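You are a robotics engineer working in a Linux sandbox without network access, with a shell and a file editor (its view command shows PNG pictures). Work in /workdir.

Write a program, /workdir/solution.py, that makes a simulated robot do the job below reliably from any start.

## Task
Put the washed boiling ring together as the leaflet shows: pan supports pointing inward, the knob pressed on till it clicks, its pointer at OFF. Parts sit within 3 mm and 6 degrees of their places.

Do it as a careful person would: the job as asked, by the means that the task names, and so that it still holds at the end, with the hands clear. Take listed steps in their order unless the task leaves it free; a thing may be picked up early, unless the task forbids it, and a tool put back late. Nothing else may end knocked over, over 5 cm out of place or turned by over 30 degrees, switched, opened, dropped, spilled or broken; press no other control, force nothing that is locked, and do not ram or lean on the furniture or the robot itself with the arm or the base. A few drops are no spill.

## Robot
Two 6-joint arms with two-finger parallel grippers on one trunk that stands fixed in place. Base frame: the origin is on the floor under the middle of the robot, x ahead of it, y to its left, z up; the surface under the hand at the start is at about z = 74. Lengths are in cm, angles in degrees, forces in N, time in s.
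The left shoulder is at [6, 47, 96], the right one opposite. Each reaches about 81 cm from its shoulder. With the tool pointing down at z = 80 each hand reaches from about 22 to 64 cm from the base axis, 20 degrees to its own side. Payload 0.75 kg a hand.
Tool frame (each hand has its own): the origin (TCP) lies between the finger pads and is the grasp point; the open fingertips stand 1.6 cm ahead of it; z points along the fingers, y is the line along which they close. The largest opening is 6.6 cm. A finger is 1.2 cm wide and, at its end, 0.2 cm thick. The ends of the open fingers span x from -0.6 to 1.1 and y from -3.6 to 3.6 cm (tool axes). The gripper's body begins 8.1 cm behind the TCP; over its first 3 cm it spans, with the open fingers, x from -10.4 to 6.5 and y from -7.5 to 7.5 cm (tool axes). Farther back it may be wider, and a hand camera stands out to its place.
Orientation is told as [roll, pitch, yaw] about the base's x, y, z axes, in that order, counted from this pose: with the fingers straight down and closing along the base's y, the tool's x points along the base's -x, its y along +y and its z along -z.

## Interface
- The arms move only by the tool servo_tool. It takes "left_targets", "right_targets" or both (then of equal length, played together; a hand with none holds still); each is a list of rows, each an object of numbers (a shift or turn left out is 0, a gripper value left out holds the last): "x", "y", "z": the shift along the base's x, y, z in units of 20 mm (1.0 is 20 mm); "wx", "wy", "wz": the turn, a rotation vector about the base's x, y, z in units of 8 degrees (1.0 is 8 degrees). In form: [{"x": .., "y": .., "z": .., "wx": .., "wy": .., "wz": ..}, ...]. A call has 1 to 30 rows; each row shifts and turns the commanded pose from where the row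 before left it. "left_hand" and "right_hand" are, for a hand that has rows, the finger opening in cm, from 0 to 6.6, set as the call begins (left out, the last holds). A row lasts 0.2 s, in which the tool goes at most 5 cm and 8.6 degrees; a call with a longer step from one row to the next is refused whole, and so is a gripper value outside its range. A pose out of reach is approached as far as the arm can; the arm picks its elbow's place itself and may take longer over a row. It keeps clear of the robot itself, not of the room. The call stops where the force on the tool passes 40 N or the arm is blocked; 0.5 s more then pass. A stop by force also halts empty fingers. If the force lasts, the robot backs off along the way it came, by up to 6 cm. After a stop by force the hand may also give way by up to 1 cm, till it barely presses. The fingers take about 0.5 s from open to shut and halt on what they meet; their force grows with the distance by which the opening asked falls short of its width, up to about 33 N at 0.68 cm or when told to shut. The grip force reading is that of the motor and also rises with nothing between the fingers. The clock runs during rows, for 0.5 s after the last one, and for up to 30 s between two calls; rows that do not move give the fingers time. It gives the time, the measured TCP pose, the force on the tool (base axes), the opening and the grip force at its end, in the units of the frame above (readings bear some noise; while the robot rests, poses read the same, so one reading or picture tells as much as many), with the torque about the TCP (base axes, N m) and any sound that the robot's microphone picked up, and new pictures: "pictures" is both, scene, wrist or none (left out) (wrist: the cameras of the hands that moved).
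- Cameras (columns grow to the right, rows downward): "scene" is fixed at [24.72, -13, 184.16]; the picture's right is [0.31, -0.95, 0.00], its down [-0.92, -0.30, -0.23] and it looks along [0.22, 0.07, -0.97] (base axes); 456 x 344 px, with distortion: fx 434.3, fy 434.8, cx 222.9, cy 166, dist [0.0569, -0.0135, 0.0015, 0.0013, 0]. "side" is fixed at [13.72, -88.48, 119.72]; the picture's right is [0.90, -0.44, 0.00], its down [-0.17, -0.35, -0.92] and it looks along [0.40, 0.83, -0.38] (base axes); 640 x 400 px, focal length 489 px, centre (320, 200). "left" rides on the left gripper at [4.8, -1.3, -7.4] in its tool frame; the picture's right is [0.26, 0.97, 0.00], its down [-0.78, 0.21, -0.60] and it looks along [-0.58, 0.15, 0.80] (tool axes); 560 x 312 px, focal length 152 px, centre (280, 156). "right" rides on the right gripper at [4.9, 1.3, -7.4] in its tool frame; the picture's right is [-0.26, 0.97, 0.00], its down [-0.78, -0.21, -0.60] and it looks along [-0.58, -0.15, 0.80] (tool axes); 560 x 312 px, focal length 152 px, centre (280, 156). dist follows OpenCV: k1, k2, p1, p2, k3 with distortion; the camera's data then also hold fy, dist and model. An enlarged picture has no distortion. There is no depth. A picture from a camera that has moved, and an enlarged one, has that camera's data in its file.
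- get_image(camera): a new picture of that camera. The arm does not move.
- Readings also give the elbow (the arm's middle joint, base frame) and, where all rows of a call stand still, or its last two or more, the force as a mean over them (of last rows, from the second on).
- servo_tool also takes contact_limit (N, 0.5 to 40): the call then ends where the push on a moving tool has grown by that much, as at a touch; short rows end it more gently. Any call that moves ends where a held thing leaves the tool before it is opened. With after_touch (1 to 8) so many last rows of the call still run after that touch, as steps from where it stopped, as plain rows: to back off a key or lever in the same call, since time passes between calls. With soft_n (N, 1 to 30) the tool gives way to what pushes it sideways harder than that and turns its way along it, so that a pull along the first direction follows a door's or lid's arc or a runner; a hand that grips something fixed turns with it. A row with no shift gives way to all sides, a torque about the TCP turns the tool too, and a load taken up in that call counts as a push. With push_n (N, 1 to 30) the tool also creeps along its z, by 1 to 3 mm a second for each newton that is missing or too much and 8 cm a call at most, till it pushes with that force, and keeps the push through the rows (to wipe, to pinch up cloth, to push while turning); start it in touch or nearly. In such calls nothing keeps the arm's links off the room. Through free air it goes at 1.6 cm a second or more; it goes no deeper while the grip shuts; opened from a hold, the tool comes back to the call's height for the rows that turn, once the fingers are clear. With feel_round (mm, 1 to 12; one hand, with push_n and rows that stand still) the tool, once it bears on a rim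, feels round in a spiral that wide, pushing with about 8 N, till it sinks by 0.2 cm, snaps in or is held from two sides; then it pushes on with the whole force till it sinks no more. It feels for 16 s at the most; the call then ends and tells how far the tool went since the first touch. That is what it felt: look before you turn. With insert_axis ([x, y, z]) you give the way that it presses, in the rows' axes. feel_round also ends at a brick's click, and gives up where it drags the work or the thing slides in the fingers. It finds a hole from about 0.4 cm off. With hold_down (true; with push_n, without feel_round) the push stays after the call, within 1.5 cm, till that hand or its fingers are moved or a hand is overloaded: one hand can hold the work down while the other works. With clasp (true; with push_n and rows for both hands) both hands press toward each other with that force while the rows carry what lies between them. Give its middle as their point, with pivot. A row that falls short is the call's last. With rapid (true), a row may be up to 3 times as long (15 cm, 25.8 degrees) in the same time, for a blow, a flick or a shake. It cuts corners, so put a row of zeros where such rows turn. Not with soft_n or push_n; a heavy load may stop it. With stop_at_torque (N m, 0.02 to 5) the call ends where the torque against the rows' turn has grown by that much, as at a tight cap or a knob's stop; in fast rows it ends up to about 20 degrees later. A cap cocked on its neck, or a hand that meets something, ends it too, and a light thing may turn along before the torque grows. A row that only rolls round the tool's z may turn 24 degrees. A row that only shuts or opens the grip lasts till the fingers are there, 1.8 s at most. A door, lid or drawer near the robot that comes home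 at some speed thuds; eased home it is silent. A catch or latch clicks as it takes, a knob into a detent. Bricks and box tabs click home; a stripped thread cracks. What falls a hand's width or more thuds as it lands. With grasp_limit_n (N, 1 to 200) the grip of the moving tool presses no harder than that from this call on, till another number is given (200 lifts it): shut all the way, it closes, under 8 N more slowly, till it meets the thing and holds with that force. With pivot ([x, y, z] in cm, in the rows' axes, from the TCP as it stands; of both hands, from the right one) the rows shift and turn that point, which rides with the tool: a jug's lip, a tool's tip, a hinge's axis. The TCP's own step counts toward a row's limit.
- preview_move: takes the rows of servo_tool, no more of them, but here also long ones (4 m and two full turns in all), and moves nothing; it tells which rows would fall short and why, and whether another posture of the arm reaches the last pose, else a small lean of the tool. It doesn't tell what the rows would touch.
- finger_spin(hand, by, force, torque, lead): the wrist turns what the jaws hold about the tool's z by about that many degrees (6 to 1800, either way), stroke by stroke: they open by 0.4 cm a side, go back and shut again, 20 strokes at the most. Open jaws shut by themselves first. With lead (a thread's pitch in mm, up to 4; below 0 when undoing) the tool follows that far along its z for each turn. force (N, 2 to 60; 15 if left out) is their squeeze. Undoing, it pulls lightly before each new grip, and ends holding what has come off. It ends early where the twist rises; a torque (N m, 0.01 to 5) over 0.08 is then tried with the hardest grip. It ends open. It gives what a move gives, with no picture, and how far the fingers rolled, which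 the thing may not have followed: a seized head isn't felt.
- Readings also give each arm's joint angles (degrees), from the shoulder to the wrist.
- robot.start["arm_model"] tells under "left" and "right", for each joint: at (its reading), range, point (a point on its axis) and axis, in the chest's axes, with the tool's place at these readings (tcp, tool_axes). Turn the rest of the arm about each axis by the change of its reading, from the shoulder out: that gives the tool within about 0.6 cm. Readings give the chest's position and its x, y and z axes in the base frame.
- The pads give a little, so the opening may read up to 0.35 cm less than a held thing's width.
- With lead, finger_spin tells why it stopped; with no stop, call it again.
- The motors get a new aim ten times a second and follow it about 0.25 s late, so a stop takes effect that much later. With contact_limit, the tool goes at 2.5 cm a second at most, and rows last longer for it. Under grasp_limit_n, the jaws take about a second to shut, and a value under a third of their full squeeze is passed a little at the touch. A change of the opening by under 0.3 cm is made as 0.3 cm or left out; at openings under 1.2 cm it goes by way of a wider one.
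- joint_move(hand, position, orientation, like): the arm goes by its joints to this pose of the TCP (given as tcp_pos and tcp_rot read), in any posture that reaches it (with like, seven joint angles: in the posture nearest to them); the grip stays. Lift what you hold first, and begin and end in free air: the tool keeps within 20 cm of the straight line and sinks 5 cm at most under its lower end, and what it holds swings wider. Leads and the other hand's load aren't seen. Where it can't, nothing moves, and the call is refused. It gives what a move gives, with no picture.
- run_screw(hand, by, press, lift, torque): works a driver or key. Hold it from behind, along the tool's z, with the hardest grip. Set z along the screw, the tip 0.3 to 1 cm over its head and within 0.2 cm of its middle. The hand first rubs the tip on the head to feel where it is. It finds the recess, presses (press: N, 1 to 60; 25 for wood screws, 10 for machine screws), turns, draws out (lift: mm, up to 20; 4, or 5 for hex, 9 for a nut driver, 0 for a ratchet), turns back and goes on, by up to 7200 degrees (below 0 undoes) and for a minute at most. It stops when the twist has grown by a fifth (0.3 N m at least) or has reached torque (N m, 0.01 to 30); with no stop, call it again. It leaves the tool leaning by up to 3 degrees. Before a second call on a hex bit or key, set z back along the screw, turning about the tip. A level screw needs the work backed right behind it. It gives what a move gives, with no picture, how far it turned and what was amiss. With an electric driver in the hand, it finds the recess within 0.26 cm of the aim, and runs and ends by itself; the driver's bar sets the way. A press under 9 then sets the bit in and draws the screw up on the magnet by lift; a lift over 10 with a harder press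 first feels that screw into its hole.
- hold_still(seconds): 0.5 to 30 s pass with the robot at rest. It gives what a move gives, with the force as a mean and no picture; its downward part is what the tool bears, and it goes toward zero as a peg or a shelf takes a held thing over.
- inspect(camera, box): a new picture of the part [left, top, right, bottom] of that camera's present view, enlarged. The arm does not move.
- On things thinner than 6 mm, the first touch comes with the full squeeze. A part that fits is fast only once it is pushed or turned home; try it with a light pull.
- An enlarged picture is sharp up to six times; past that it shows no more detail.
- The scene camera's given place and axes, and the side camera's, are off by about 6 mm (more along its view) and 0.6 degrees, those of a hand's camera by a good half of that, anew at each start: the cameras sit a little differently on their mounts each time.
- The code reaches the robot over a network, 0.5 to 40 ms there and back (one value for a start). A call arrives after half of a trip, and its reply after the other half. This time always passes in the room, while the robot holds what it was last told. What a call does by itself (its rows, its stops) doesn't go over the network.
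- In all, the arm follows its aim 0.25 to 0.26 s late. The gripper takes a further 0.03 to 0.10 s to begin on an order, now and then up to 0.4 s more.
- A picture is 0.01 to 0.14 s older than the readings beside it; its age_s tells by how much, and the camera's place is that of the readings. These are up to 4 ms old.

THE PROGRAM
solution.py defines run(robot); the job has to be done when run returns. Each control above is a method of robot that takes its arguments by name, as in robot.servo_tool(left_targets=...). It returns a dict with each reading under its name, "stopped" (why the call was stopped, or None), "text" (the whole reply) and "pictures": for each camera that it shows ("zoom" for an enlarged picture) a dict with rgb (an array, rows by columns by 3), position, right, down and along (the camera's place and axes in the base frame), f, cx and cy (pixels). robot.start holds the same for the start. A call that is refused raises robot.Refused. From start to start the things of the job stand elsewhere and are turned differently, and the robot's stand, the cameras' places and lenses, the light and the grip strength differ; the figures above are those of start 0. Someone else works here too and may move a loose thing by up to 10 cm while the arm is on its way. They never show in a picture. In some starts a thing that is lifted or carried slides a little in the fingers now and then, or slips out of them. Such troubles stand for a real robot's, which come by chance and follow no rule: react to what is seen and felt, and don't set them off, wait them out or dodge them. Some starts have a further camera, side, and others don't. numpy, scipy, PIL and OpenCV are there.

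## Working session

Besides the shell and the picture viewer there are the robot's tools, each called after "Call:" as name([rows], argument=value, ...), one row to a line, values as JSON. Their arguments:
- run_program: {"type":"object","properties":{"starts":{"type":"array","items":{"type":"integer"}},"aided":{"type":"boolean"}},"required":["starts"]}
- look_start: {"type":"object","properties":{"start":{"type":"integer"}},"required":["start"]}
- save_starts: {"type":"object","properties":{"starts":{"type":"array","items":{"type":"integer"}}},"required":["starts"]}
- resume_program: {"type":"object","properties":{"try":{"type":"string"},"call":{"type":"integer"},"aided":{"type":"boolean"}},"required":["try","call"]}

Start 0 reads:
time: 0.0
left_tcp_pos: [27.55, 8.71, 106.31]
left_tcp_rot: [0.8, 0.4, -0.2]
left_force: [1.1, 0.6, -0.1]
left_wrist_torque: [0.02, -0.01, 0.0]
left_finger_gap: 6.6
left_grip_force: 0.1
left_joint angles: [60.6, 17.0, 0.0, 66.7, 0.0, 97.3, 60.4]
left_elbow: [13.1, 34.41, 123.01]
right_tcp_pos: [31.82, -15.38, 104.51]
right_tcp_rot: [-0.6, 0.4, 0.3]
right_force: [0.2, 0.0, -0.2]
right_wrist_torque: [-0.01, 0.02, 0.01]
right_finger_gap: 6.6
right_grip_force: 0.1
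right_joint angles: [50.8, 10.0, 0.0, 80.1, 0.0, 90.7, 50.5]
right_elbow: [13.0, -38.39, 124.48]
chest position: [-0.0, 0.02, 95.97]
chest axes: [[1.0, 0.0, 0.0], [0.0, 1.0, 0.0], [0.0, 0.0, 1.0]]
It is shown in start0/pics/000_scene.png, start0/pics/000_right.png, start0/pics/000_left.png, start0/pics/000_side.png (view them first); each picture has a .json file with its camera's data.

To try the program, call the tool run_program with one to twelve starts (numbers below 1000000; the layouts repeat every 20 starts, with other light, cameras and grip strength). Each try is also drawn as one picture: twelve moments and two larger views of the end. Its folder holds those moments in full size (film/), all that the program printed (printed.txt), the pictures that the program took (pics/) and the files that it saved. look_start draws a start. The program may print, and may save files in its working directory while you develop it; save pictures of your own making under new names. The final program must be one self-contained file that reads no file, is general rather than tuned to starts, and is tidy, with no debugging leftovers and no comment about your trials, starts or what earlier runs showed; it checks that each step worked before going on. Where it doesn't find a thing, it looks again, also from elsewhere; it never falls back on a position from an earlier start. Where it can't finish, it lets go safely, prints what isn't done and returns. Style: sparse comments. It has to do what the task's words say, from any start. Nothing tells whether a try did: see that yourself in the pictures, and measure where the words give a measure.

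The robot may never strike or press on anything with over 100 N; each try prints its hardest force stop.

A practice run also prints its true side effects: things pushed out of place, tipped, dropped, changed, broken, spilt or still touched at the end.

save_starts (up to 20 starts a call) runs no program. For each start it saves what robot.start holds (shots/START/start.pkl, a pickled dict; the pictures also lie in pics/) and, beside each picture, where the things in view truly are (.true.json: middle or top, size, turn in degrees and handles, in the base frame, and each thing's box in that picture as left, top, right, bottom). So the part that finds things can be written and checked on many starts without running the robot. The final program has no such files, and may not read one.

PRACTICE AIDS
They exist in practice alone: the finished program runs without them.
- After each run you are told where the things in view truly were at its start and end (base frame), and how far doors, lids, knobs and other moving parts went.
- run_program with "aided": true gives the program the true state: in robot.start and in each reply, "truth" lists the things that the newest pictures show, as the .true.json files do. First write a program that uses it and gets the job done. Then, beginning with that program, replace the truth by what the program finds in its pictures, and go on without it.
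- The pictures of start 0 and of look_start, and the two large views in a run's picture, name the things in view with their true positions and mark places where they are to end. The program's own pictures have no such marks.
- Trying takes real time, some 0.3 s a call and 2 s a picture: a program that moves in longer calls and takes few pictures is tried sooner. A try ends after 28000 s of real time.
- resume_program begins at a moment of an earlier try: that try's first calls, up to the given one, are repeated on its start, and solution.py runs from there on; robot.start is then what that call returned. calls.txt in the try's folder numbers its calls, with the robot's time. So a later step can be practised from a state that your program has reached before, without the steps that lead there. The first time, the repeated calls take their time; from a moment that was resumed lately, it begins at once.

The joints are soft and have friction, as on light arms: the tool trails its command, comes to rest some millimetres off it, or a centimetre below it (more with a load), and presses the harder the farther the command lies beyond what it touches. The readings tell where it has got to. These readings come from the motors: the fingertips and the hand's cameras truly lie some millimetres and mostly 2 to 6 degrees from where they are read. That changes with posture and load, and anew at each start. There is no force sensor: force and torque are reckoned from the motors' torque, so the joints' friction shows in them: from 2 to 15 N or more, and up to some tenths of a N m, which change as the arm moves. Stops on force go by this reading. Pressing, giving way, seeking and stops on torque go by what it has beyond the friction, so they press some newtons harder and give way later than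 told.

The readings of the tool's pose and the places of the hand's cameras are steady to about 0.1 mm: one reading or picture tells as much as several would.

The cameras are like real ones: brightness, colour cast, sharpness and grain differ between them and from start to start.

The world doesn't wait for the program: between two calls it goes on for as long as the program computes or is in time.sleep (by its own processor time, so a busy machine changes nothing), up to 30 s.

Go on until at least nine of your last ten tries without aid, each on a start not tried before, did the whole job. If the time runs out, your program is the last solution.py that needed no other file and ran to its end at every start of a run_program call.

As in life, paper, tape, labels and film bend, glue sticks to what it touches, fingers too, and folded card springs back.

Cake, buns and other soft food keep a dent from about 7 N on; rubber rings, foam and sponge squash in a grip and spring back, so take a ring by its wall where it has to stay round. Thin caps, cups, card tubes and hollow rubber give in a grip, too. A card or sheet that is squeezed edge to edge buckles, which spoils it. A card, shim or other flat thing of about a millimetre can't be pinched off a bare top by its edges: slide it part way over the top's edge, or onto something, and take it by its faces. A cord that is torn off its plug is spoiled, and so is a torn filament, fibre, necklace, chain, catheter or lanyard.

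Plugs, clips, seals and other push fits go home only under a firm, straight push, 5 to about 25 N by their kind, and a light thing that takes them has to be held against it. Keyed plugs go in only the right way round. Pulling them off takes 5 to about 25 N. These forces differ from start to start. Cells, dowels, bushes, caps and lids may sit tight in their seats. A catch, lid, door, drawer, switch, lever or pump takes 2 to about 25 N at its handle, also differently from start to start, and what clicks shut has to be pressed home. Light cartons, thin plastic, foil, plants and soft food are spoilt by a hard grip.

```bash
cd /workdir; ls -laR . | head -60; nproc; free -g; python3 -c "import cv2, scipy, numpy; print(cv2.__version__, scipy.__version__, numpy.__version__)"
```

```text
.:
total 16
drwxr-xr-x  4 agent agent 4096 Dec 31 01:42 .
drwxr-xr-x 22 root  root  4096 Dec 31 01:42 ..
drwxr-xr-x  2 agent agent 4096 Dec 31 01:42 pics
drwxr-xr-x  3 agent agent 4096 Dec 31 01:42 start0

./pics:
total 8
drwxr-xr-x 2 agent agent 4096 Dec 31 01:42 .
drwxr-xr-x 4 agent agent 4096 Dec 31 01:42 ..

./start0:
total 12
drwxr-xr-x 3 agent agent 4096 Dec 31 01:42 .
drwxr-xr-x 4 agent agent 4096 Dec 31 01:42 ..
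drwxr-xr-x 2 agent agent 4096 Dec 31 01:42 pics

./start0/pics:
total 1188
drwxr-xr-x 2 agent agent   4096 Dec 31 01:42 .
drwxr-xr-x 3 agent agent   4096 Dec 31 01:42 ..
-rw-r--r-- 1 agent agent    195 Jan  1  1970 000_left.json
-rw-r--r-- 1 agent agent 255760 Jan  1  1970 000_left.png
-rw-r--r-- 1 agent agent    196 Jan  1  1970 000_right.json
-rw-r--r-- 1 agent agent 270135 Jan  1  1970 000_right.png
-rw-r--r-- 1 agent agent    272 Jan  1  1970 000_scene.json
-rw-r--r-- 1 agent agent 221287 Jan  1  1970 000_scene.png
-rw-r--r-- 1 agent agent    193 Jan  1  1970 000_side.json
-rw-r--r-- 1 agent agent 437352 Jan  1  1970 000_side.png
2
               total        used        free      shared  buff/cache   available
Mem:               3           0           3           0           0           3
Swap:              0           0           0
4.12.0 1.16.1 2.3.5
```

View /workdir/start0/pics/000_scene.png

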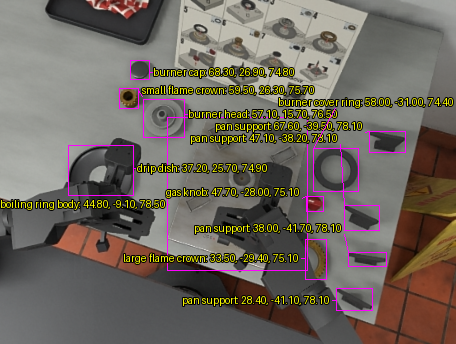

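View /workdir/start0/pics/000_right.png

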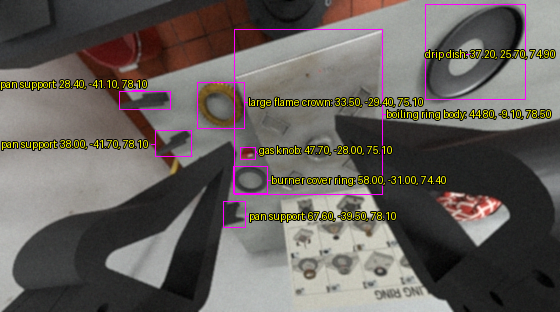

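View /workdir/start0/pics/000_left.png

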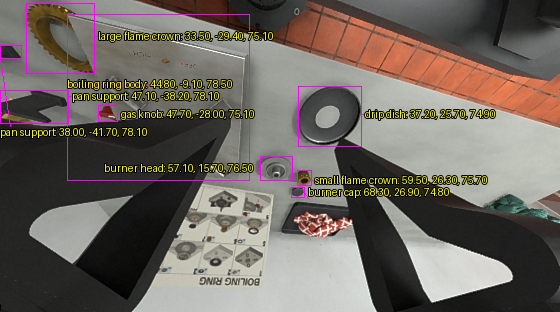

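View /workdir/start0/pics/000_side.png

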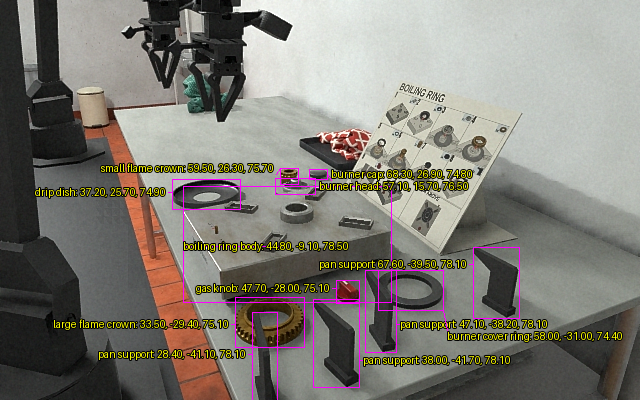

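Call:
save_starts(starts=[0,1,2,3,4,5,6,7,8,9,10,11,12,13,14,15,16,17,18,19])

```text
shots/0: start.pkl, pics/000_scene.true.json, pics/000_right.true.json, pics/000_left.true.json, pics/000_side.true.json
shots/1: start.pkl, pics/000_scene.true.json, pics/000_right.true.json, pics/000_left.true.json, pics/000_side.true.json
shots/2: start.pkl, pics/000_scene.true.json, pics/000_right.true.json, pics/000_left.true.json, pics/000_side.true.json
shots/3: start.pkl, pics/000_scene.true.json, pics/000_right.true.json, pics/000_left.true.json, pics/000_side.true.json
shots/4: start.pkl, pics/000_scene.true.json, pics/000_right.true.json, pics/000_left.true.json, pics/000_side.true.json
shots/5: start.pkl, pics/000_scene.true.json, pics/000_right.true.json, pics/000_left.true.json, pics/000_side.true.json
shots/6: start.pkl, pics/000_scene.true.json, pics/000_right.true.json, pics/000_left.true.json, pics/000_side.true.json
shots/7: start.pkl, pics/000_scene.true.json, pics/000_right.true.json, pics/000_left.true.json, pics/000_side.true.json
shots/8: start.pkl, pics/000_scene.true.json, pics/000_right.true.json, pics/000_left.true.json, pics/000_side.true.json
shots/9: start.pkl, pics/000_scene.true.json, pics/000_right.true.json, pics/000_left.true.json, pics/000_side.true.json
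shots/10: start.pkl, pics/000_scene.true.json, pics/000_right.true.json, pics/000_left.true.json, pics/000_side.true.json
shots/11: start.pkl, pics/000_scene.true.json, pics/000_right.true.json, pics/000_left.true.json, pics/000_side.true.json
shots/12: start.pkl, pics/000_scene.true.json, pics/000_right.true.json, pics/000_left.true.json, pics/000_side.true.json
shots/13: start.pkl, pics/000_scene.true.json, pics/000_right.true.json, pics/000_left.true.json, pics/000_side.true.json
shots/14: start.pkl, pics/000_scene.true.json, pics/000_right.true.json, pics/000_left.true.json, pics/000_side.true.json
shots/15: start.pkl, pics/000_scene.true.json, pics/000_right.true.json, pics/000_left.true.json, pics/000_side.true.json
shots/16: start.pkl, pics/000_scene.true.json, pics/000_right.true.json, pics/000_left.true.json, pics/000_side.true.json
shots/17: start.pkl, pics/000_scene.true.json, pics/000_right.true.json, pics/000_left.true.json, pics/000_side.true.json
shots/18: start.pkl, pics/000_scene.true.json, pics/000_right.true.json, pics/000_left.true.json, pics/000_side.true.json
shots/19: start.pkl, pics/000_scene.true.json, pics/000_right.true.json, pics/000_left.true.json, pics/000_side.true.json
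```

```bash
cd /workdir; cat start0/pics/*.json; ls shots shots/0 shots/0/pics
```

```text
{"position": [22.78, 7.32, 113.72], "right": [-0.2533, 0.9673, 0.0157], "down": [0.7808, 0.1949, 0.5937], "along": [0.5712, 0.1626, -0.8046], "f": 152.1, "cx": 280.0, "cy": 156.0, "age_s": 0.101}{"position": [27.03, -14.03, 112.0], "right": [0.2511, 0.9679, -0.0106], "down": [0.7809, -0.1961, 0.5932], "along": [0.572, -0.1572, -0.805], "f": 152.1, "cx": 280.0, "cy": 156.0, "age_s": 0.096}{"position": [24.72, -13.0, 184.16], "right": [0.3117, -0.9502, 0.0], "down": [-0.9243, -0.3032, -0.2316], "along": [0.22, 0.0722, -0.9728], "f": 434.3, "cx": 222.9, "cy": 166.0, "fy": 434.8, "dist": [0.0569, -0.0135, 0.0015, 0.0013, 0], "model": "radial", "age_s": 0.095}{"position": [13.72, -88.48, 119.72], "right": [0.9003, -0.4353, 0.0], "down": [-0.167, -0.3454, -0.9235], "along": [0.402, 0.8314, -0.3836], "f": 488.9, "cx": 320.0, "cy": 200.0, "age_s": 0.1}shots:
0
1
10
11
12
13
14
15
16
17
18
19
2
3
4
5
6
7
8
9

shots/0:
pics
start.pkl

shots/0/pics:
000_left.json
000_left.png
000_left.true.json
000_right.json
000_right.png
000_right.true.json
000_scene.json
000_scene.png
000_scene.true.json
000_side.json
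000_side.png
000_side.true.json
```

```bash
cd /workdir; cat shots/0/pics/000_scene.true.json; echo; python3 -c "
import pickle
d=pickle.load(open('shots/0/start.pkl','rb'))
for k,v in d.items():
    if k=='pictures':
        for c,p in v.items(): print(c,{a:(b if a!='rgb' else b.shape) for a,b in p.items()})
    else: print(k,':',v)
"
```

```text
{"time_s": 0.0, "things": [{"name": "boiling ring body", "centre": [44.8, -9.1, 78.5], "size": [26.0, 34.0, 9.0], "yaw": -89.0, "tilt": 0, "foot_top_z": [74.0, 83.0], "box": [167, 117, 307, 270]}, {"name": "pan support", "centre": [28.4, -41.1, 78.1], "size": [8.5, 2.0, 8.3], "yaw": -100.0, "tilt": 0, "foot_top_z": [74.0, 82.3], "box": [336, 288, 372, 310]}, {"name": "pan support", "centre": [38.0, -41.7, 78.1], "size": [8.5, 2.0, 8.3], "yaw": -81.0, "tilt": 0, "foot_top_z": [74.0, 82.3], "box": [348, 252, 386, 266]}, {"name": "pan support", "centre": [47.1, -38.2, 78.1], "size": [8.5, 2.0, 8.3], "yaw": -98.0, "tilt": 0, "foot_top_z": [74.0, 82.3], "box": [344, 205, 379, 230]}, {"name": "pan support", "centre": [67.6, -39.5, 78.1], "size": [8.5, 2.0, 8.3], "yaw": -84.0, "tilt": 0, "foot_top_z": [74.0, 82.3], "box": [369, 131, 405, 152]}, {"name": "drip dish", "centre": [37.2, 25.7, 74.9], "size": [16.4, 16.4, 1.8], "yaw": -109.0, "tilt": 0, "foot_top_z": [74.0, 75.8], "box": [68, 145, 133, 195]}, {"name": "burner head", "centre": [57.1, 15.7, 76.5], "size": [10.4, 10.4, 5.0], "yaw": -91.0, "tilt": 0, "foot_top_z": [74.0, 79.0], "box": [143, 99, 184, 137]}, {"name": "large flame crown", "centre": [33.5, -29.4, 75.1], "size": [10.4, 10.4, 2.2], "yaw": -89.0, "tilt": 0, "foot_top_z": [74.0, 76.2], "box": [305, 239, 326, 279]}, {"name": "burner cover ring", "centre": [58.0, -31.0, 74.4], "size": [11.0, 11.0, 0.9], "yaw": -86.0, "tilt":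 0, "foot_top_z": [74.0, 74.9], "box": [313, 148, 358, 191]}, {"name": "small flame crown", "centre": [59.5, 26.3, 75.7], "size": [4.6, 4.6, 3.4], "yaw": -118.0, "tilt": 0, "foot_top_z": [74.0, 77.4], "box": [119, 88, 138, 108]}, {"name": "burner cap", "centre": [68.3, 26.9, 74.8], "size": [5.0, 5.0, 1.7], "yaw": -84.0, "tilt": 0, "foot_top_z": [74.0, 75.7], "box": [130, 60, 149, 79]}, {"name": "gas knob", "centre": [47.7, -28.0, 75.1], "size": [3.8, 3.8, 2.2], "yaw": -88.0, "tilt": 0, "foot_top_z": [74.0, 76.2], "box": [306, 196, 323, 211]}]}
stopped : None
text : time: 0.0
left_tcp_pos: [27.55, 8.71, 106.31]
left_tcp_rot: [0.8, 0.4, -0.2]
left_force: [1.1, 0.6, -0.1]
left_wrist_torque: [0.02, -0.01, 0.0]
left_finger_gap: 6.6
left_grip_force: 0.1
left_joint angles: [60.6, 17.0, 0.0, 66.7, 0.0, 97.3, 60.4]
left_elbow: [13.1, 34.41, 123.01]
right_tcp_pos: [31.82, -15.38, 104.51]
right_tcp_rot: [-0.6, 0.4, 0.3]
right_force: [0.2, 0.0, -0.2]
right_wrist_torque: [-0.01, 0.02, 0.01]
right_finger_gap: 6.6
right_grip_force: 0.1
right_joint angles: [50.8, 10.0, 0.0, 80.1, 0.0, 90.7, 50.5]
right_elbow: [13.0, -38.39, 124.48]
chest position: [-0.0, 0.02, 95.97]
chest axes: [[1.0, 0.0, 0.0], [0.0, 1.0, 0.0], [0.0, 0.0, 1.0]]
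time : 0.0
left_tcp_pos : [27.55, 8.71, 106.31]
left_tcp_rot : [0.8, 0.4, -0.2]
left_force : [1.1, 0.6, -0.1]
left_wrist_torque : [0.02, -0.01, 0.0]
left_finger_gap : 6.6
left_grip_force : 0.1
left_joint angles : [60.6, 17.0, 0.0, 66.7, 0.0, 97.3, 60.4]
left_elbow : [13.1, 34.41, 123.01]
right_tcp_pos : [31.82, -15.38, 104.51]
right_tcp_rot : [-0.6, 0.4, 0.3]
right_force : [0.2, 0.0, -0.2]
right_wrist_torque : [-0.01, 0.02, 0.01]
right_finger_gap : 6.6
right_grip_force : 0.1
right_joint angles : [50.8, 10.0, 0.0, 80.1, 0.0, 90.7, 50.5]
right_elbow : [13.0, -38.39, 124.48]
chest position : [-0.0, 0.02, 95.97]
chest axes : [[1.0, 0.0, 0.0], [0.0, 1.0, 0.0], [0.0, 0.0, 1.0]]
scene {'position': array([ 24.72, -13.  , 184.16]), 'right': array([ 0.3117, -0.9502,  0.    ]), 'down': array([-0.9243, -0.3032, -0.2316]), 'along': array([ 0.22  ,  0.0722, -0.9728]), 'f': 434.3, 'cx': 222.9, 'cy': 166.0, 'fy': 434.8, 'dist': array([ 0.0569, -0.0135,  0.0015,  0.0013,  0.    ]), 'model': 'radial', 'age_s': 0.095, 'rgb': (344, 456, 3)}
right {'position': array([ 27.03, -14.03, 112.  ]), 'right': array([ 0.2511,  0.9679, -0.0106]), 'down': array([ 0.7809, -0.1961,  0.5932]), 'along': array([ 0.572 , -0.1572, -0.805 ]), 'f': 152.1, 'cx': 280.0, 'cy': 156.0, 'age_s': 0.096, 'rgb': (312, 560, 3)}
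left {'position': array([ 22.78,   7.32, 113.72]), 'right': array([-0.2533,  0.9673,  0.0157]), 'down': array([0.7808, 0.1949, 0.5937]), 'along': array([ 0.5712,  0.1626, -0.8046]), 'f': 152.1, 'cx': 280.0, 'cy': 156.0, 'age_s': 0.101, 'rgb': (312, 560, 3)}
side {'position': array([ 13.72, -88.48, 119.72]), 'right': array([ 0.9003, -0.4353,  0.    ]), 'down': array([-0.167 , -0.3454, -0.9235]), 'along': array([ 0.402 ,  0.8314, -0.3836]), 'f': 488.9, 'cx': 320.0, 'cy': 200.0, 'age_s': 0.1, 'rgb': (400, 640, 3)}
arm_model : {'left': {'at': [60.62, 16.95, 0.0, 66.7, 0.04, 97.26, 60.4], 'range': [[-175.0, 175.0], [-104.0, 70.0], [0.0, 0.0], [2.0, 178.0], [-175.0, 175.0], [-105.0, 126.0], [-175.0, 175.0]], 'point': [[6.0, 47.0, -4.8], [6.0, 47.0, 0.0], [6.0, 47.0, 0.0], [13.09, 34.41, 26.96], [22.84, 17.09, 29.17], [27.71, 8.43, 30.28], [27.62, 8.57, 19.81]], 'axis': [[0.0, 0.0, -1.0], [0.8714, 0.4906, 0.0], [0.0, 0.0, 0.0], [0.8714, 0.4906, 0.0], [-0.4876, 0.8661, -0.1106], [0.8714, 0.4905, -0.0007], [0.0084, -0.0135, 0.9999]], 'slides': [False, False, False, False, False, False, False], 'tcp': [27.55, 8.7, 10.31], 'tool_axes': [[-1.0, 0.003, 0.0076], [0.0031, 0.9999, 0.0135], [-0.0076, 0.0135, -0.9999]]}, 'right': {'at': [50.78, 9.99, 0.0, 80.07, -0.01, 90.66, 50.47], 'range': [[-175.0, 175.0], [-104.0, 70.0], [0.0, 0.0], [2.0, 178.0], [-175.0, 175.0], [-105.0, 126.0], [-175.0, 175.0]], 'point': [[6.0, -47.0, -4.81], [6.0, -47.0, 0.0], [6.0, -47.0, 0.0], [13.0, -38.43, 28.51], [25.65, -22.93, 28.49], [31.97, -15.18, 28.48], [31.89, -15.29, 18.01]], 'axis': [[0.0, 0.0, 1.0], [-0.7747, 0.6323, 0.0], [0.0, 0.0, 0.0], [-0.7747, 0.6323, 0.0], [0.6323, 0.7747, -0.001], [-0.7747, 0.6323, -0.0001], [-0.0079, -0.0098, -0.9999]], 'slides': [False, False, False, False, False, False,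 False], 'tcp': [31.82, -15.38, 8.51], 'tool_axes': [[-1.0, -0.0045, 0.0071], [-0.0046, 0.9999, -0.0098], [-0.0071, -0.0098, -0.9999]]}}
```

```bash
cd /workdir; mkdir -p v; python3 -c "
import cv2,numpy as np
ims=[cv2.imread(f'shots/{i}/pics/000_scene.png') for i in range(20)]
print([i.shape for i in ims])
for k in range(2):
    rows=[]
    for r in range(3):
        row=[]
        for c in range(4):
            j=k*12+r*4+c
            im=np.zeros((344,456,3),np.uint8)
            if j<20:
                im=cv2.resize(ims[j],(456,344)); cv2.putText(im,str(j),(5,25),0,0.9,(0,255,0),2)
            row.append(im)
        rows.append(np.hstack(row))
    cv2.imwrite(f'v/scenes{k}.png',np.vstack(rows))
"
```

```text
[(344, 456, 3), (344, 456, 3), (344, 456, 3), (344, 456, 3), (344, 456, 3), (344, 456, 3), (344, 456, 3), (344, 456, 3), (344, 456, 3), (344, 456, 3), (344, 456, 3), (344, 456, 3), (344, 456, 3), (344, 456, 3), (344, 456, 3), (344, 456, 3), (344, 456, 3), (344, 456, 3), (344, 456, 3), (344, 456, 3)]
```

View /workdir/v/scenes0.png

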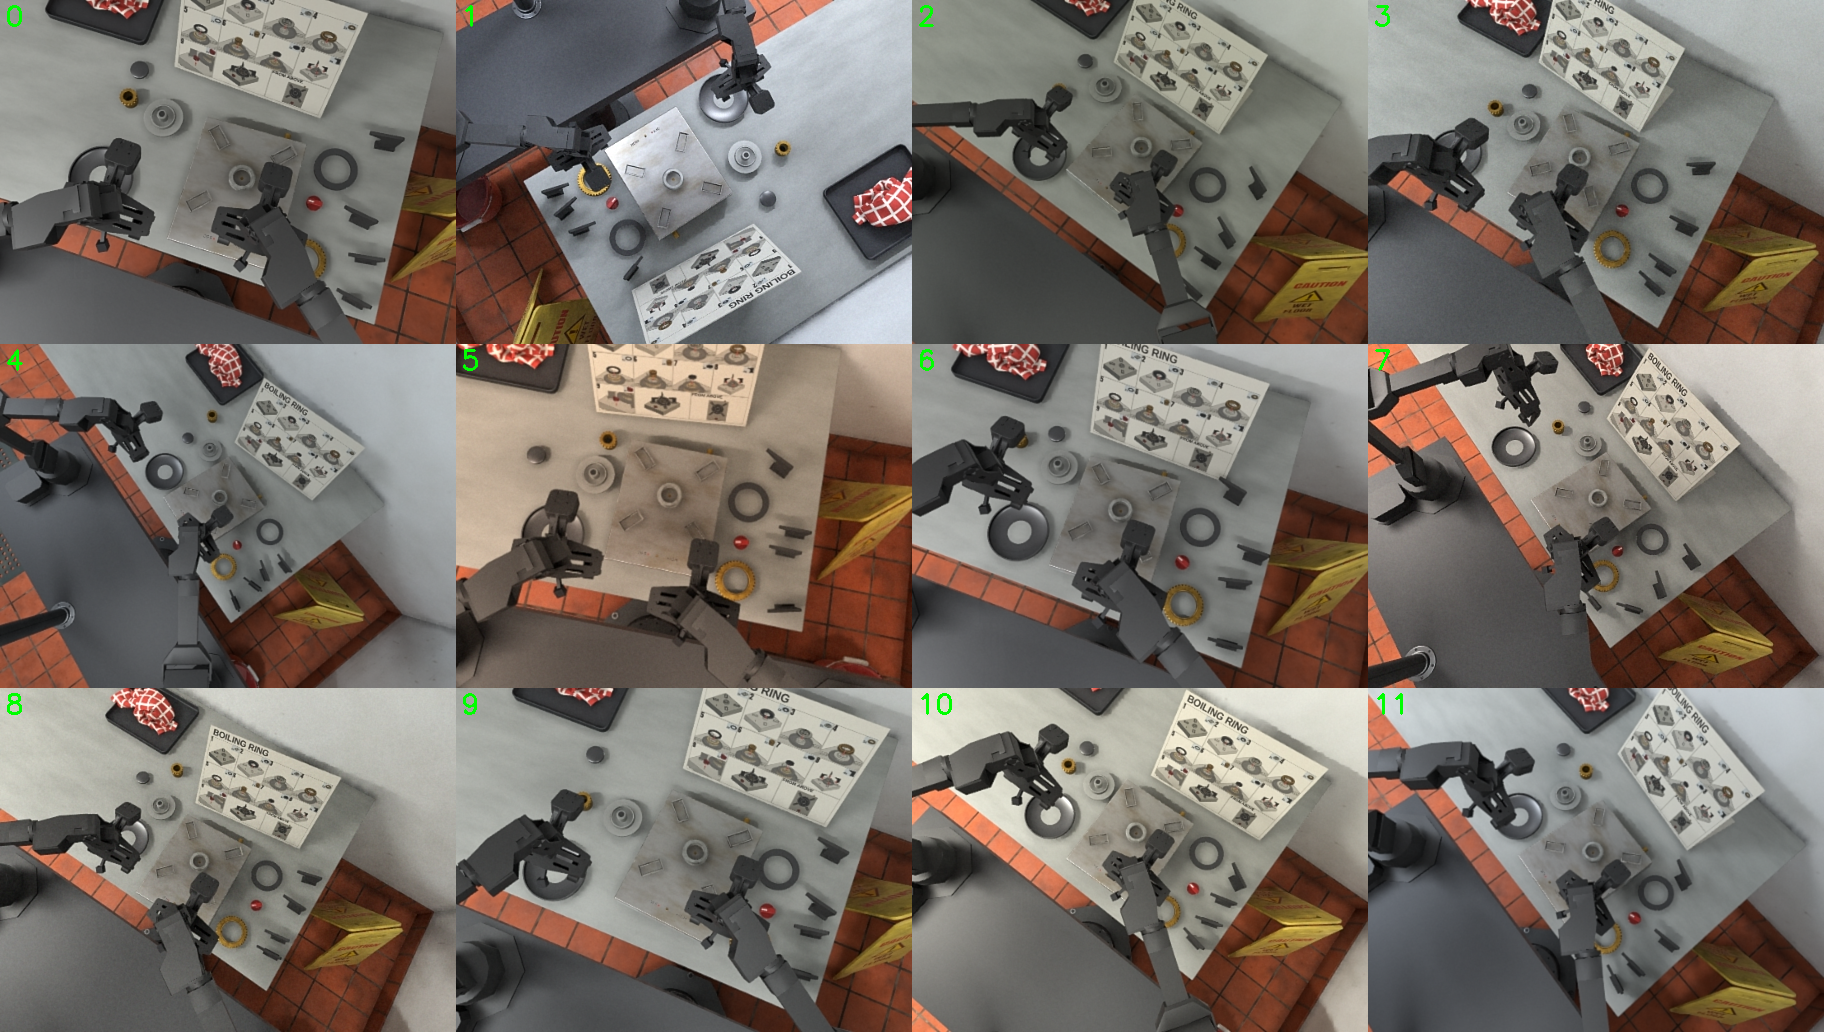

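View /workdir/v/scenes1.png

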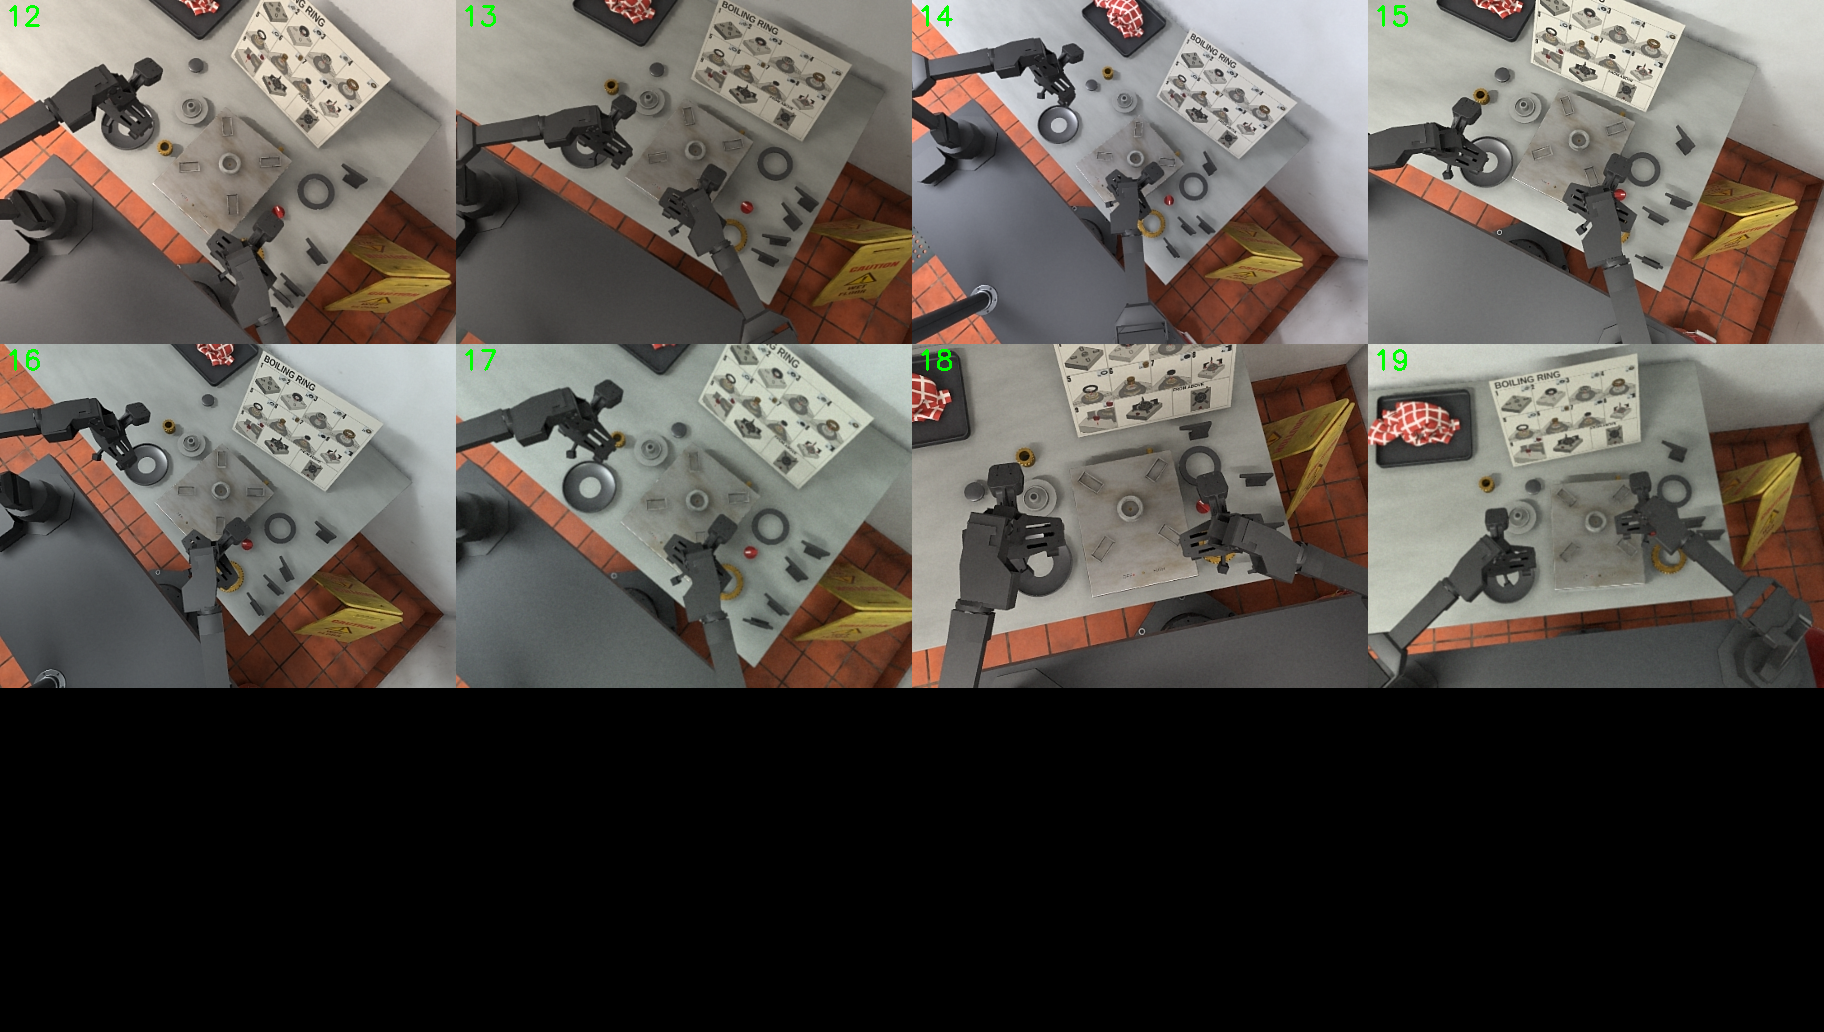

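```bash
cd /workdir; python3 -c "
import json,glob,pickle
import numpy as np
for i in range(20):
    T={}
    for f in glob.glob(f'shots/{i}/pics/*.true.json'):
        for t in json.load(open(f))['things']:
            T[(t['name'],tuple(t['centre']))]=t
    d=pickle.load(open(f'shots/{i}/start.pkl','rb'))
    print(i,'scene',d['pictures']['scene']['position'],'L',d['left_tcp_pos'],'R',d['right_tcp_pos'],len(T))
    print('   '+'; '.join(f\"{k[0].split()[-1] if 'crown' not in k[0] else k[0][:5]} {k[1][0]:.0f},{k[1][1]:.0f} {t['yaw']:.0f}\" for k,t in sorted(T.items())))
    print('   ',sorted(set((k[0],tuple(t['size']),t['foot_top_z'][0]) for k,t in T.items())) if i<3 else [ (t['size'],t['foot_top_z']) for k,t in T.items() if 'body' in k[0]])
"
```

```text
0 scene [ 24.72 -13.   184.16] L [27.55, 8.71, 106.31] R [31.82, -15.38, 104.51] 12
   body 45,-9 -89; cap 68,27 -84; ring 58,-31 -86; head 57,16 -91; dish 37,26 -109; knob 48,-28 -88; large 34,-29 -89; support 28,-41 -100; support 38,-42 -81; support 47,-38 -98; support 68,-40 -84; small 60,26 -118
    [('boiling ring body', (26.0, 34.0, 9.0), 74.0), ('burner cap', (5.0, 5.0, 1.7), 74.0), ('burner cover ring', (11.0, 11.0, 0.9), 74.0), ('burner head', (10.4, 10.4, 5.0), 74.0), ('drip dish', (16.4, 16.4, 1.8), 74.0), ('gas knob', (3.8, 3.8, 2.2), 74.0), ('large flame crown', (10.4, 10.4, 2.2), 74.0), ('pan support', (8.5, 2.0, 8.3), 74.0), ('small flame crown', (4.6, 4.6, 3.4), 74.0)]
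1 scene [ 69.05  -0.5  218.69] L [40.22, 35.74, 101.96] R [34.78, -5.52, 102.99] 12
   body 47,11 -89; cap 69,33 -126; ring 56,-10 -90; head 54,34 -93; dish 34,39 122; knob 45,-9 -71; large 36,-10 -90; support 34,-21 -104; support 40,-21 -80; support 48,-19 -102; support 65,-13 -70; small 58,45 67
    [('boiling ring body', (26.0, 34.0, 9.0), 74.0), ('burner cap', (5.0, 5.0, 1.7), 74.0), ('burner cover ring', (11.0, 11.0, 0.9), 74.0), ('burner head', (10.4, 10.4, 5.0), 74.0), ('drip dish', (16.4, 16.4, 1.8), 74.0), ('gas knob', (3.8, 3.8, 2.2), 74.0), ('large flame crown', (10.4, 10.4, 2.2), 74.0), ('pan support', (8.5, 2.0, 8.3), 74.0), ('small flame crown', (4.6, 4.6, 3.4), 74.0)]
2 scene [ 12.58 -25.8  210.71] L [31.37, 16.33, 103.95] R [33.26, -11.63, 101.79] 12
   body 50,2 -93; cap 68,36 140; ring 56,-20 -90; head 64,24 -177; dish 34,27 -170; knob 44,-17 -90; large 35,-20 -89; support 28,-32 -96; support 38,-31 -86; support 46,-32 -114; support 64,-31 -116; small 54,35 -153
    [('boiling ring body', (26.0, 34.0, 9.0), 74.0), ('burner cap', (5.0, 5.0, 1.7), 74.0), ('burner cover ring', (11.0, 11.0, 0.9), 74.0), ('burner head', (10.4, 10.4, 5.0), 74.0), ('drip dish', (16.4, 16.4, 1.8), 74.0), ('gas knob', (3.8, 3.8, 2.2), 74.0), ('large flame crown', (10.4, 10.4, 2.2), 74.0), ('pan support', (8.5, 2.0, 8.3), 74.0), ('small flame crown', (4.6, 4.6, 3.4), 74.0)]
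3 scene [ 23.07 -20.89 182.36] L [25.95, 12.72, 109.76] R [28.13, -6.25, 106.06] 12
   body 50,2 -88; cap 66,30 -110; ring 58,-19 -86; head 54,24 -87; dish 35,38 18; knob 47,-15 -76; large 36,-18 1; support 33,-31 -100; support 39,-32 -93; support 51,-32 -84; support 69,-28 -56; small 55,36 149
    [([26.0, 34.0, 9.0], [74.0, 83.0])]
4 scene [ 35.48 -19.4  183.46] L [34.02, 24.35, 108.52] R [33.7, -10.03, 101.71] 12
   body 47,3 -92; cap 54,34 -48; ring 58,-20 -76; head 59,23 2; dish 38,27 99; knob 44,-16 -107; large 35,-20 -85; support 31,-32 -102; support 40,-32 -72; support 46,-30 -105; support 54,-33 -89; small 69,36 133
    [([26.0, 34.0, 9.0], [74.0, 83.0])]
5 scene [ 32.72  -5.11 182.71] L [31.42, 16.2, 105.4] R [27.58, -8.46, 105.25] 12
   body 50,1 -91; cap 57,39 85; ring 55,-20 -93; head 55,22 -92; dish 37,30 3; knob 44,-20 -81; large 34,-20 -86; support 29,-32 -77; support 44,-30 -91; support 49,-32 -90; support 66,-25 -117; small 65,21 100
    [([26.0, 34.0, 9.0], [74.0, 83.0])]
6 scene [ 22.48 -11.87 178.15] L [39.65, 22.84, 103.6] R [27.98, -7.17, 105.82] 12
   body 48,2 -87; cap 68,29 11; ring 55,-19 -87; head 58,24 -93; dish 37,27 -95; knob 44,-17 -112; large 34,-21 -89; support 28,-32 -84; support 43,-31 -76; support 52,-33 -90; support 67,-24 -104; small 62,38 -124
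    [([26.0, 34.0, 9.0], [74.0, 83.0])]
7 scene [ 25.66 -15.3  182.24] L [39.7, 34.7, 110.19] R [28.28, -5.74, 107.32] 12
   body 46,12 -90; cap 68,48 110; ring 57,-9 -94; head 59,33 -171; dish 36,48 -138; knob 44,-6 177; large 36,-10 -90; support 28,-14 -84; support 36,-22 -51; support 48,-22 -108; support 62,-21 -92; small 54,45 -106
    [([26.0, 34.0, 9.0], [74.0, 83.0])]
8 scene [ 28.8  -18.34 179.57] L [32.01, 14.88, 101.25] R [26.83, -10.65, 107.27] 12
   body 44,1 -86; cap 63,39 -29; ring 56,-20 -90; head 57,26 -113; dish 40,30 0; knob 46,-22 -52; large 34,-20 -88; support 34,-33 -83; support 40,-32 -80; support 52,-32 -90; support 62,-32 -75; small 72,30 -93
    [([26.0, 34.0, 9.0], [74.0, 83.0])]
9 scene [ 25.85   3.88 184.57] L [33.78, 33.85, 101.26] R [35.24, -0.28, 98.42] 12
   body 49,11 -94; cap 68,48 -33; ring 56,-10 -90; head 54,33 -4; dish 34,44 170; knob 45,-11 -75; large 36,-10 -90; support 33,-22 -84; support 44,-21 -80; support 50,-21 -104; support 65,-20 -98; small 54,45 -150
    [([26.0, 34.0, 9.0], [74.0, 83.0])]
10 scene [ 29.1   -7.38 180.05] L [37.7, 26.25, 107.63] R [35.01, -4.05, 101.99] 12
   body 47,6 -88; cap 64,39 4; ring 59,-15 -92; head 56,27 -91; dish 38,34 -4; knob 47,-18 -100; large 36,-15 -90; support 34,-26 -99; support 41,-27 -72; support 49,-26 -74; support 58,-26 -119; small 55,39 125
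    [([26.0, 34.0, 9.0], [74.0, 83.0])]
11 scene [ 29.28 -10.82 177.5 ] L [32.57, 26.16, 107.94] R [35.13, -3.09, 98.48] 12
   body 46,11 -94; cap 66,48 -27; ring 56,-10 -90; head 55,33 -93; dish 38,38 175; knob 46,-12 -70; large 36,-10 -90; support 30,-20 -101; support 36,-21 -84; support 48,-22 -78; support 65,-11 -107; small 66,36 162
    [([26.0, 34.0, 9.0], [74.0, 83.0])]
12 scene [ 26.25   6.17 181.22] L [35.8, 42.45, 103.08] R [28.66, 2.87, 98.44] 12
   body 46,22 -90; cap 68,53 -110; ring 61,-3 -87; head 55,43 -102; dish 38,55 -89; knob 48,2 -116; large 32,1 -93; support 30,-12 -91; support 35,-12 -92; support 46,-12 -100; support 70,-7 -84; small 40,41 45
    [([26.0, 34.0, 9.0], [74.0, 83.0])]
13 scene [  7.37 -18.37 215.35] L [31.29, 16.48, 106.46] R [27.23, -9.55, 106.59] 12
   body 49,2 -93; cap 71,29 -156; ring 63,-20 -102; head 60,25 -76; dish 37,34 134; knob 46,-20 -94; large 36,-20 -92; support 35,-31 -82; support 41,-31 -66; support 49,-32 -109; support 56,-33 -97; small 57,38 -1
    [([26.0, 34.0, 9.0], [74.0, 83.0])]
14 scene [ 29.28 -18.13 183.9 ] L [39.59, 27.24, 104.0] R [33.93, -9.45, 98.56] 12
   body 45,1 -93; cap 56,39 144; ring 57,-21 -92; head 61,24 -101; dish 35,35 168; knob 47,-18 47; large 36,-20 -90; support 35,-30 -95; support 44,-29 -86; support 49,-33 -85; support 67,-18 -103; small 65,38 14
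    [([26.0, 34.0, 9.0], [74.0, 83.0])]
15 scene [ 29.57 -23.45 178.21] L [33.04, 12.38, 98.63] R [35.16, -22.48, 101.31] 12
   body 51,-8 -90; cap 64,26 122; ring 56,-29 -86; head 57,13 -79; dish 36,16 -89; knob 45,-26 116; large 35,-29 -89; support 31,-41 -88; support 43,-38 -92; support 50,-42 -86; support 68,-36 -117; small 54,28 174
    [([26.0, 34.0, 9.0], [74.0, 83.0])]
16 scene [ 32.21 -12.27 181.18] L [34.87, 32.23, 102.99] R [34.67, -6.17, 102.35] 12
   body 51,12 -87; cap 75,45 -88; ring 62,-10 -90; head 58,35 -98; dish 41,40 -15; knob 49,-7 -50; large 37,-10 -92; support 37,-22 -95; support 46,-22 -84; support 52,-21 -103; support 70,-20 -81; small 56,46 -179
    [([26.0, 34.0, 9.0], [74.0, 83.0])]
17 scene [ 28.89  -8.98 185.59] L [40.02, 26.58, 103.97] R [34.13, -8.57, 98.57] 12
   body 48,2 -91; cap 65,22 176; ring 59,-19 177; head 54,24 -90; dish 34,31 111; knob 49,-19 -47; large 38,-18 -87; support 34,-31 -67; support 41,-32 -92; support 52,-30 -98; support 60,-31 -77; small 50,34 28
    [([26.0, 34.0, 9.0], [74.0, 83.0])]
18 scene [ 28.33  18.41 181.54] L [39.09, 34.87, 108.12] R [35.26, 0.05, 98.46] 12
   body 46,16 -90; cap 61,54 -66; ring 56,-5 -90; head 56,38 -80; dish 39,40 -90; knob 46,-4 -143; large 36,-5 -90; support 28,-13 -84; support 37,-16 -96; support 50,-16 -98; support 65,-5 -90; small 67,40 108
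    [([26.0, 34.0, 9.0], [74.0, 83.0])]
19 scene [ 13.01  -4.06 214.72] L [32.8, 13.16, 105.31] R [41.06, -20.42, 98.61] 12
   body 47,-9 -92; cap 64,9 175; ring 58,-35 -126; head 54,14 -90; dish 37,19 -167; knob 47,-26 -178; large 38,-30 -91; support 35,-41 -116; support 43,-42 -95; support 47,-37 -89; support 70,-36 -117; small 66,24 172
    [([26.0, 34.0, 9.0], [74.0, 83.0])]
```

```bash
cd /workdir; cat > solution.py <<'EOF'
import numpy as np, cv2, pickle
def save(n,p):
    cv2.imwrite(n+'.png',p['rgb'][...,::-1])
    print(n,p['rgb'].shape,{k:v for k,v in p.items() if k!='rgb'})
def run(robot):
    print(robot.start.get('truth'))
    print([a for a in dir(robot) if not a.startswith('_')])
    r=robot.inspect(camera='side',box=[350,75,530,245]); save('leaf_side',r['pictures']['zoom']); print(r['text'])
    r=robot.inspect(camera='scene',box=[170,0,370,120]); save('leaf_scene',r['pictures']['zoom'])
    r=robot.inspect(camera='side',box=[170,160,400,310]); save('body_side',r['pictures']['zoom'])
    r=robot.inspect(camera='side',box=[230,240,450,400]); save('parts_side',r['pictures']['zoom'])
    r=robot.inspect(camera='side',box=[170,160,330,220]); save('parts2_side',r['pictures']['zoom'])
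    r=robot.inspect(camera='scene',box=[110,50,200,145]); save('parts2_scene',r['pictures']['zoom'])
    r=robot.inspect(camera='right',box=[230,20,390,200]); save('body_right',r['pictures']['zoom'])
    r=robot.inspect(camera='right',box=[275,190,400,312]); save('leaf_right',r['pictures']['zoom'])
    print(r.keys())
EOF
```

```text
(no output)
```

Call:
run_program(starts=[0], aided=true)

```text
start 0: the program ran to its end; ended at 0 s after 8 calls; force stops 0; side effects: none; picture: runs/002_start0/film.png
truly, at the start (base frame, cm): boiling ring body middle [44.8, -9.1, 78.5], turned -89.0 degrees; pan support middle [28.4, -41.1, 78.1], turned -100.0 degrees; pan support middle [38.0, -41.7, 78.1], turned -81.0 degrees; pan support middle [47.1, -38.2, 78.1], turned -98.0 degrees; pan support middle [67.6, -39.5, 78.1], turned -84.0 degrees; drip dish middle [37.2, 25.7, 74.9], turned -109.0 degrees; burner head middle [57.1, 15.7, 76.5], turned -91.0 degrees; large flame crown middle [33.5, -29.4, 75.1], turned -89.0 degrees; burner cover ring middle [58.0, -31.0, 74.4], turned -86.0 degrees; small flame crown middle [59.5, 26.3, 75.7], turned -118.0 degrees; burner cap middle [68.3, 26.9, 74.8], turned -84.0 degrees; gas knob middle [47.7, -28.0, 75.1], turned -88.0 degrees
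truly, at the end (base frame, cm): boiling ring body middle [44.8, -9.1, 78.5], turned -89.0 degrees; pan support middle [28.4, -41.1, 78.1], turned -100.0 degrees; pan support middle [38.0, -41.7, 78.1], turned -81.0 degrees; pan support middle [47.1, -38.2, 78.1], turned -98.0 degrees; pan support middle [67.6, -39.5, 78.1], turned -84.0 degrees; drip dish middle [37.2, 25.7, 74.9], turned -109.0 degrees; burner head middle [57.1, 15.7, 76.5], turned -91.0 degrees; large flame crown middle [33.5, -29.4, 75.1], turned -89.0 degrees; burner cover ring middle [58.0, -31.0, 74.4], turned -86.0 degrees; small flame crown middle [59.5, 26.3, 75.7], turned -118.0 degrees; burner cap middle [68.3, 26.9, 74.8], turned -84.0 degrees; gas knob middle [47.7, -28.0, 75.1], turned -88.0 degrees
: 'burner cap', 'centre': [68.3, 26.9, 74.8], 'size': [5.0, 5.0, 1.7], 'yaw': -84.0, 'tilt': 0, 'foot_top_z': [74.0, 75.7]}, {'name': 'gas knob', 'centre': [47.7, -28.0, 75.1], 'size': [3.8, 3.8, 2.2], 'yaw': -88.0, 'tilt': 0, 'foot_top_z': [74.0, 76.2]}]
['Refused', 'start']
leaf_side (400, 640, 3) {'position': array([ 13.72, -88.48, 119.72]), 'right': array([ 0.9003, -0.4353,  0.    ]), 'down': array([-0.167 , -0.3454, -0.9235]), 'along': array([ 0.402 ,  0.8314, -0.3836]), 'f': 1150.3, 'cx': 37.6, 'cy': 294.1, 'age_s': 0.107}
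2.35 times; it has an f, cx and cy of its own
leaf_scene (347, 456, 3) {'position': array([ 24.72, -13.  , 184.16]), 'right': array([ 0.3117, -0.9502,  0.    ]), 'down': array([-0.9243, -0.3032, -0.2316]), 'along': array([ 0.22  ,  0.0722, -0.9728]), 'f': 996.1, 'cx': 121.2, 'cy': 406.2, 'age_s': 0.095}
body_side (400, 640, 3) {'position': array([ 13.72, -88.48, 119.72]), 'right': array([ 0.9003, -0.4353,  0.    ]), 'down': array([-0.167 , -0.3454, -0.9235]), 'along': array([ 0.402 ,  0.8314, -0.3836]), 'f': 1303.7, 'cx': 413.3, 'cy': 106.7, 'age_s': 0.107}
parts_side (400, 640, 3) {'position': array([ 13.72, -88.48, 119.72]), 'right': array([ 0.9003, -0.4353,  0.    ]), 'down': array([-0.167 , -0.3454, -0.9235]), 'along': array([ 0.402 ,  0.8314, -0.3836]), 'f': 1222.2, 'cx': 270.0, 'cy': -100.0, 'age_s': 0.1}
parts2_side (400, 640, 3) {'position': array([ 13.72, -88.48, 119.72]), 'right': array([ 0.9003, -0.4353,  0.    ]), 'down': array([-0.167 , -0.3454, -0.9235]), 'along': array([ 0.402 ,  0.8314, -0.3836]), 'f': 1955.5, 'cx': 600.0, 'cy': 240.0, 'age_s': 0.106}
parts2_scene (347, 456, 3) {'position': array([ 24.72, -13.  , 184.16]), 'right': array([ 0.3117, -0.9502,  0.    ]), 'down': array([-0.9243, -0.3032, -0.2316]), 'along': array([ 0.22  ,  0.0722, -0.9728]), 'f': 1592.6, 'cx': 476.4, 'cy': 423.7, 'age_s': 0.094}
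body_right (312, 560, 3) {'position': array([ 27.03, -14.03, 111.99]), 'right': array([ 0.2511,  0.9679, -0.0107]), 'down': array([ 0.7808, -0.1961,  0.5933]), 'along': array([ 0.5722, -0.1573, -0.8049]), 'f': 263.6, 'cx': 228.0, 'cy': 235.7, 'age_s': 0.101}
leaf_right (312, 560, 3) {'position': array([ 27.03, -14.04, 111.99]), 'right': array([ 0.2511,  0.9679, -0.0107]), 'down': array([ 0.7807, -0.196 ,  0.5933]), 'along': array([ 0.5722, -0.1573, -0.8049]), 'f': 389.0, 'cx': 133.0, 'cy': -87.0, 'age_s': 0.084}
dict_keys(['stopped', 'text', '2.56 times; it has an f, cx and cy of its own', 'truth', 'pictures'])
```

```bash
cd /workdir; ls -R runs | head -60; cat runs/002_start0/calls.txt
```

```text
runs:
002_start0

runs/002_start0:
body_right.png
body_side.png
calls.txt
film
film.png
leaf_right.png
leaf_scene.png
leaf_side.png
parts2_scene.png
parts2_side.png
parts_side.png
pics
printed.txt
solution.py

runs/002_start0/film:
00_0s.png
01_0s.png
02_0s.png
03_0s.png
04_0s.png
05_0s.png
06_0s.png
07_0s.png
08_0s.png
09_0s.png
10_0s.png
11_0s.png

runs/002_start0/pics:
000_left.json
000_left.png
000_right.json
000_right.png
000_scene.json
000_scene.png
000_side.json
000_side.png
001_zoom.json
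001_zoom.png
002_zoom.json
002_zoom.png
003_zoom.json
003_zoom.png
004_zoom.json
004_zoom.png
005_zoom.json
005_zoom.png
006_zoom.json
006_zoom.png
007_zoom.json
007_zoom.png
008_zoom.json
008_zoom.png
1 0.0 s inspect
2 0.1 s inspect
3 0.1 s inspect
4 0.2 s inspect
5 0.2 s inspect
6 0.3 s inspect
7 0.3 s inspect
8 0.4 s inspect
```

View /workdir/runs/002_start0/film.png

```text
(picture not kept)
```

```bash
cd /workdir/runs/002_start0; python3 -c "
import cv2,numpy as np
a=[cv2.imread(n+'.png') for n in ['leaf_side','body_side','parts_side','parts2_side']]
cv2.imwrite('/workdir/v/a.png',np.vstack([np.hstack(a[:2]),np.hstack(a[2:])]))
a=[cv2.resize(cv2.imread(n+'.png'),None,fx=1.5,fy=1.5,interpolation=cv2.INTER_CUBIC) for n in ['leaf_scene','parts2_scene']]
cv2.imwrite('/workdir/v/b.png',np.hstack(a))
"
```

```text
(no output)
```

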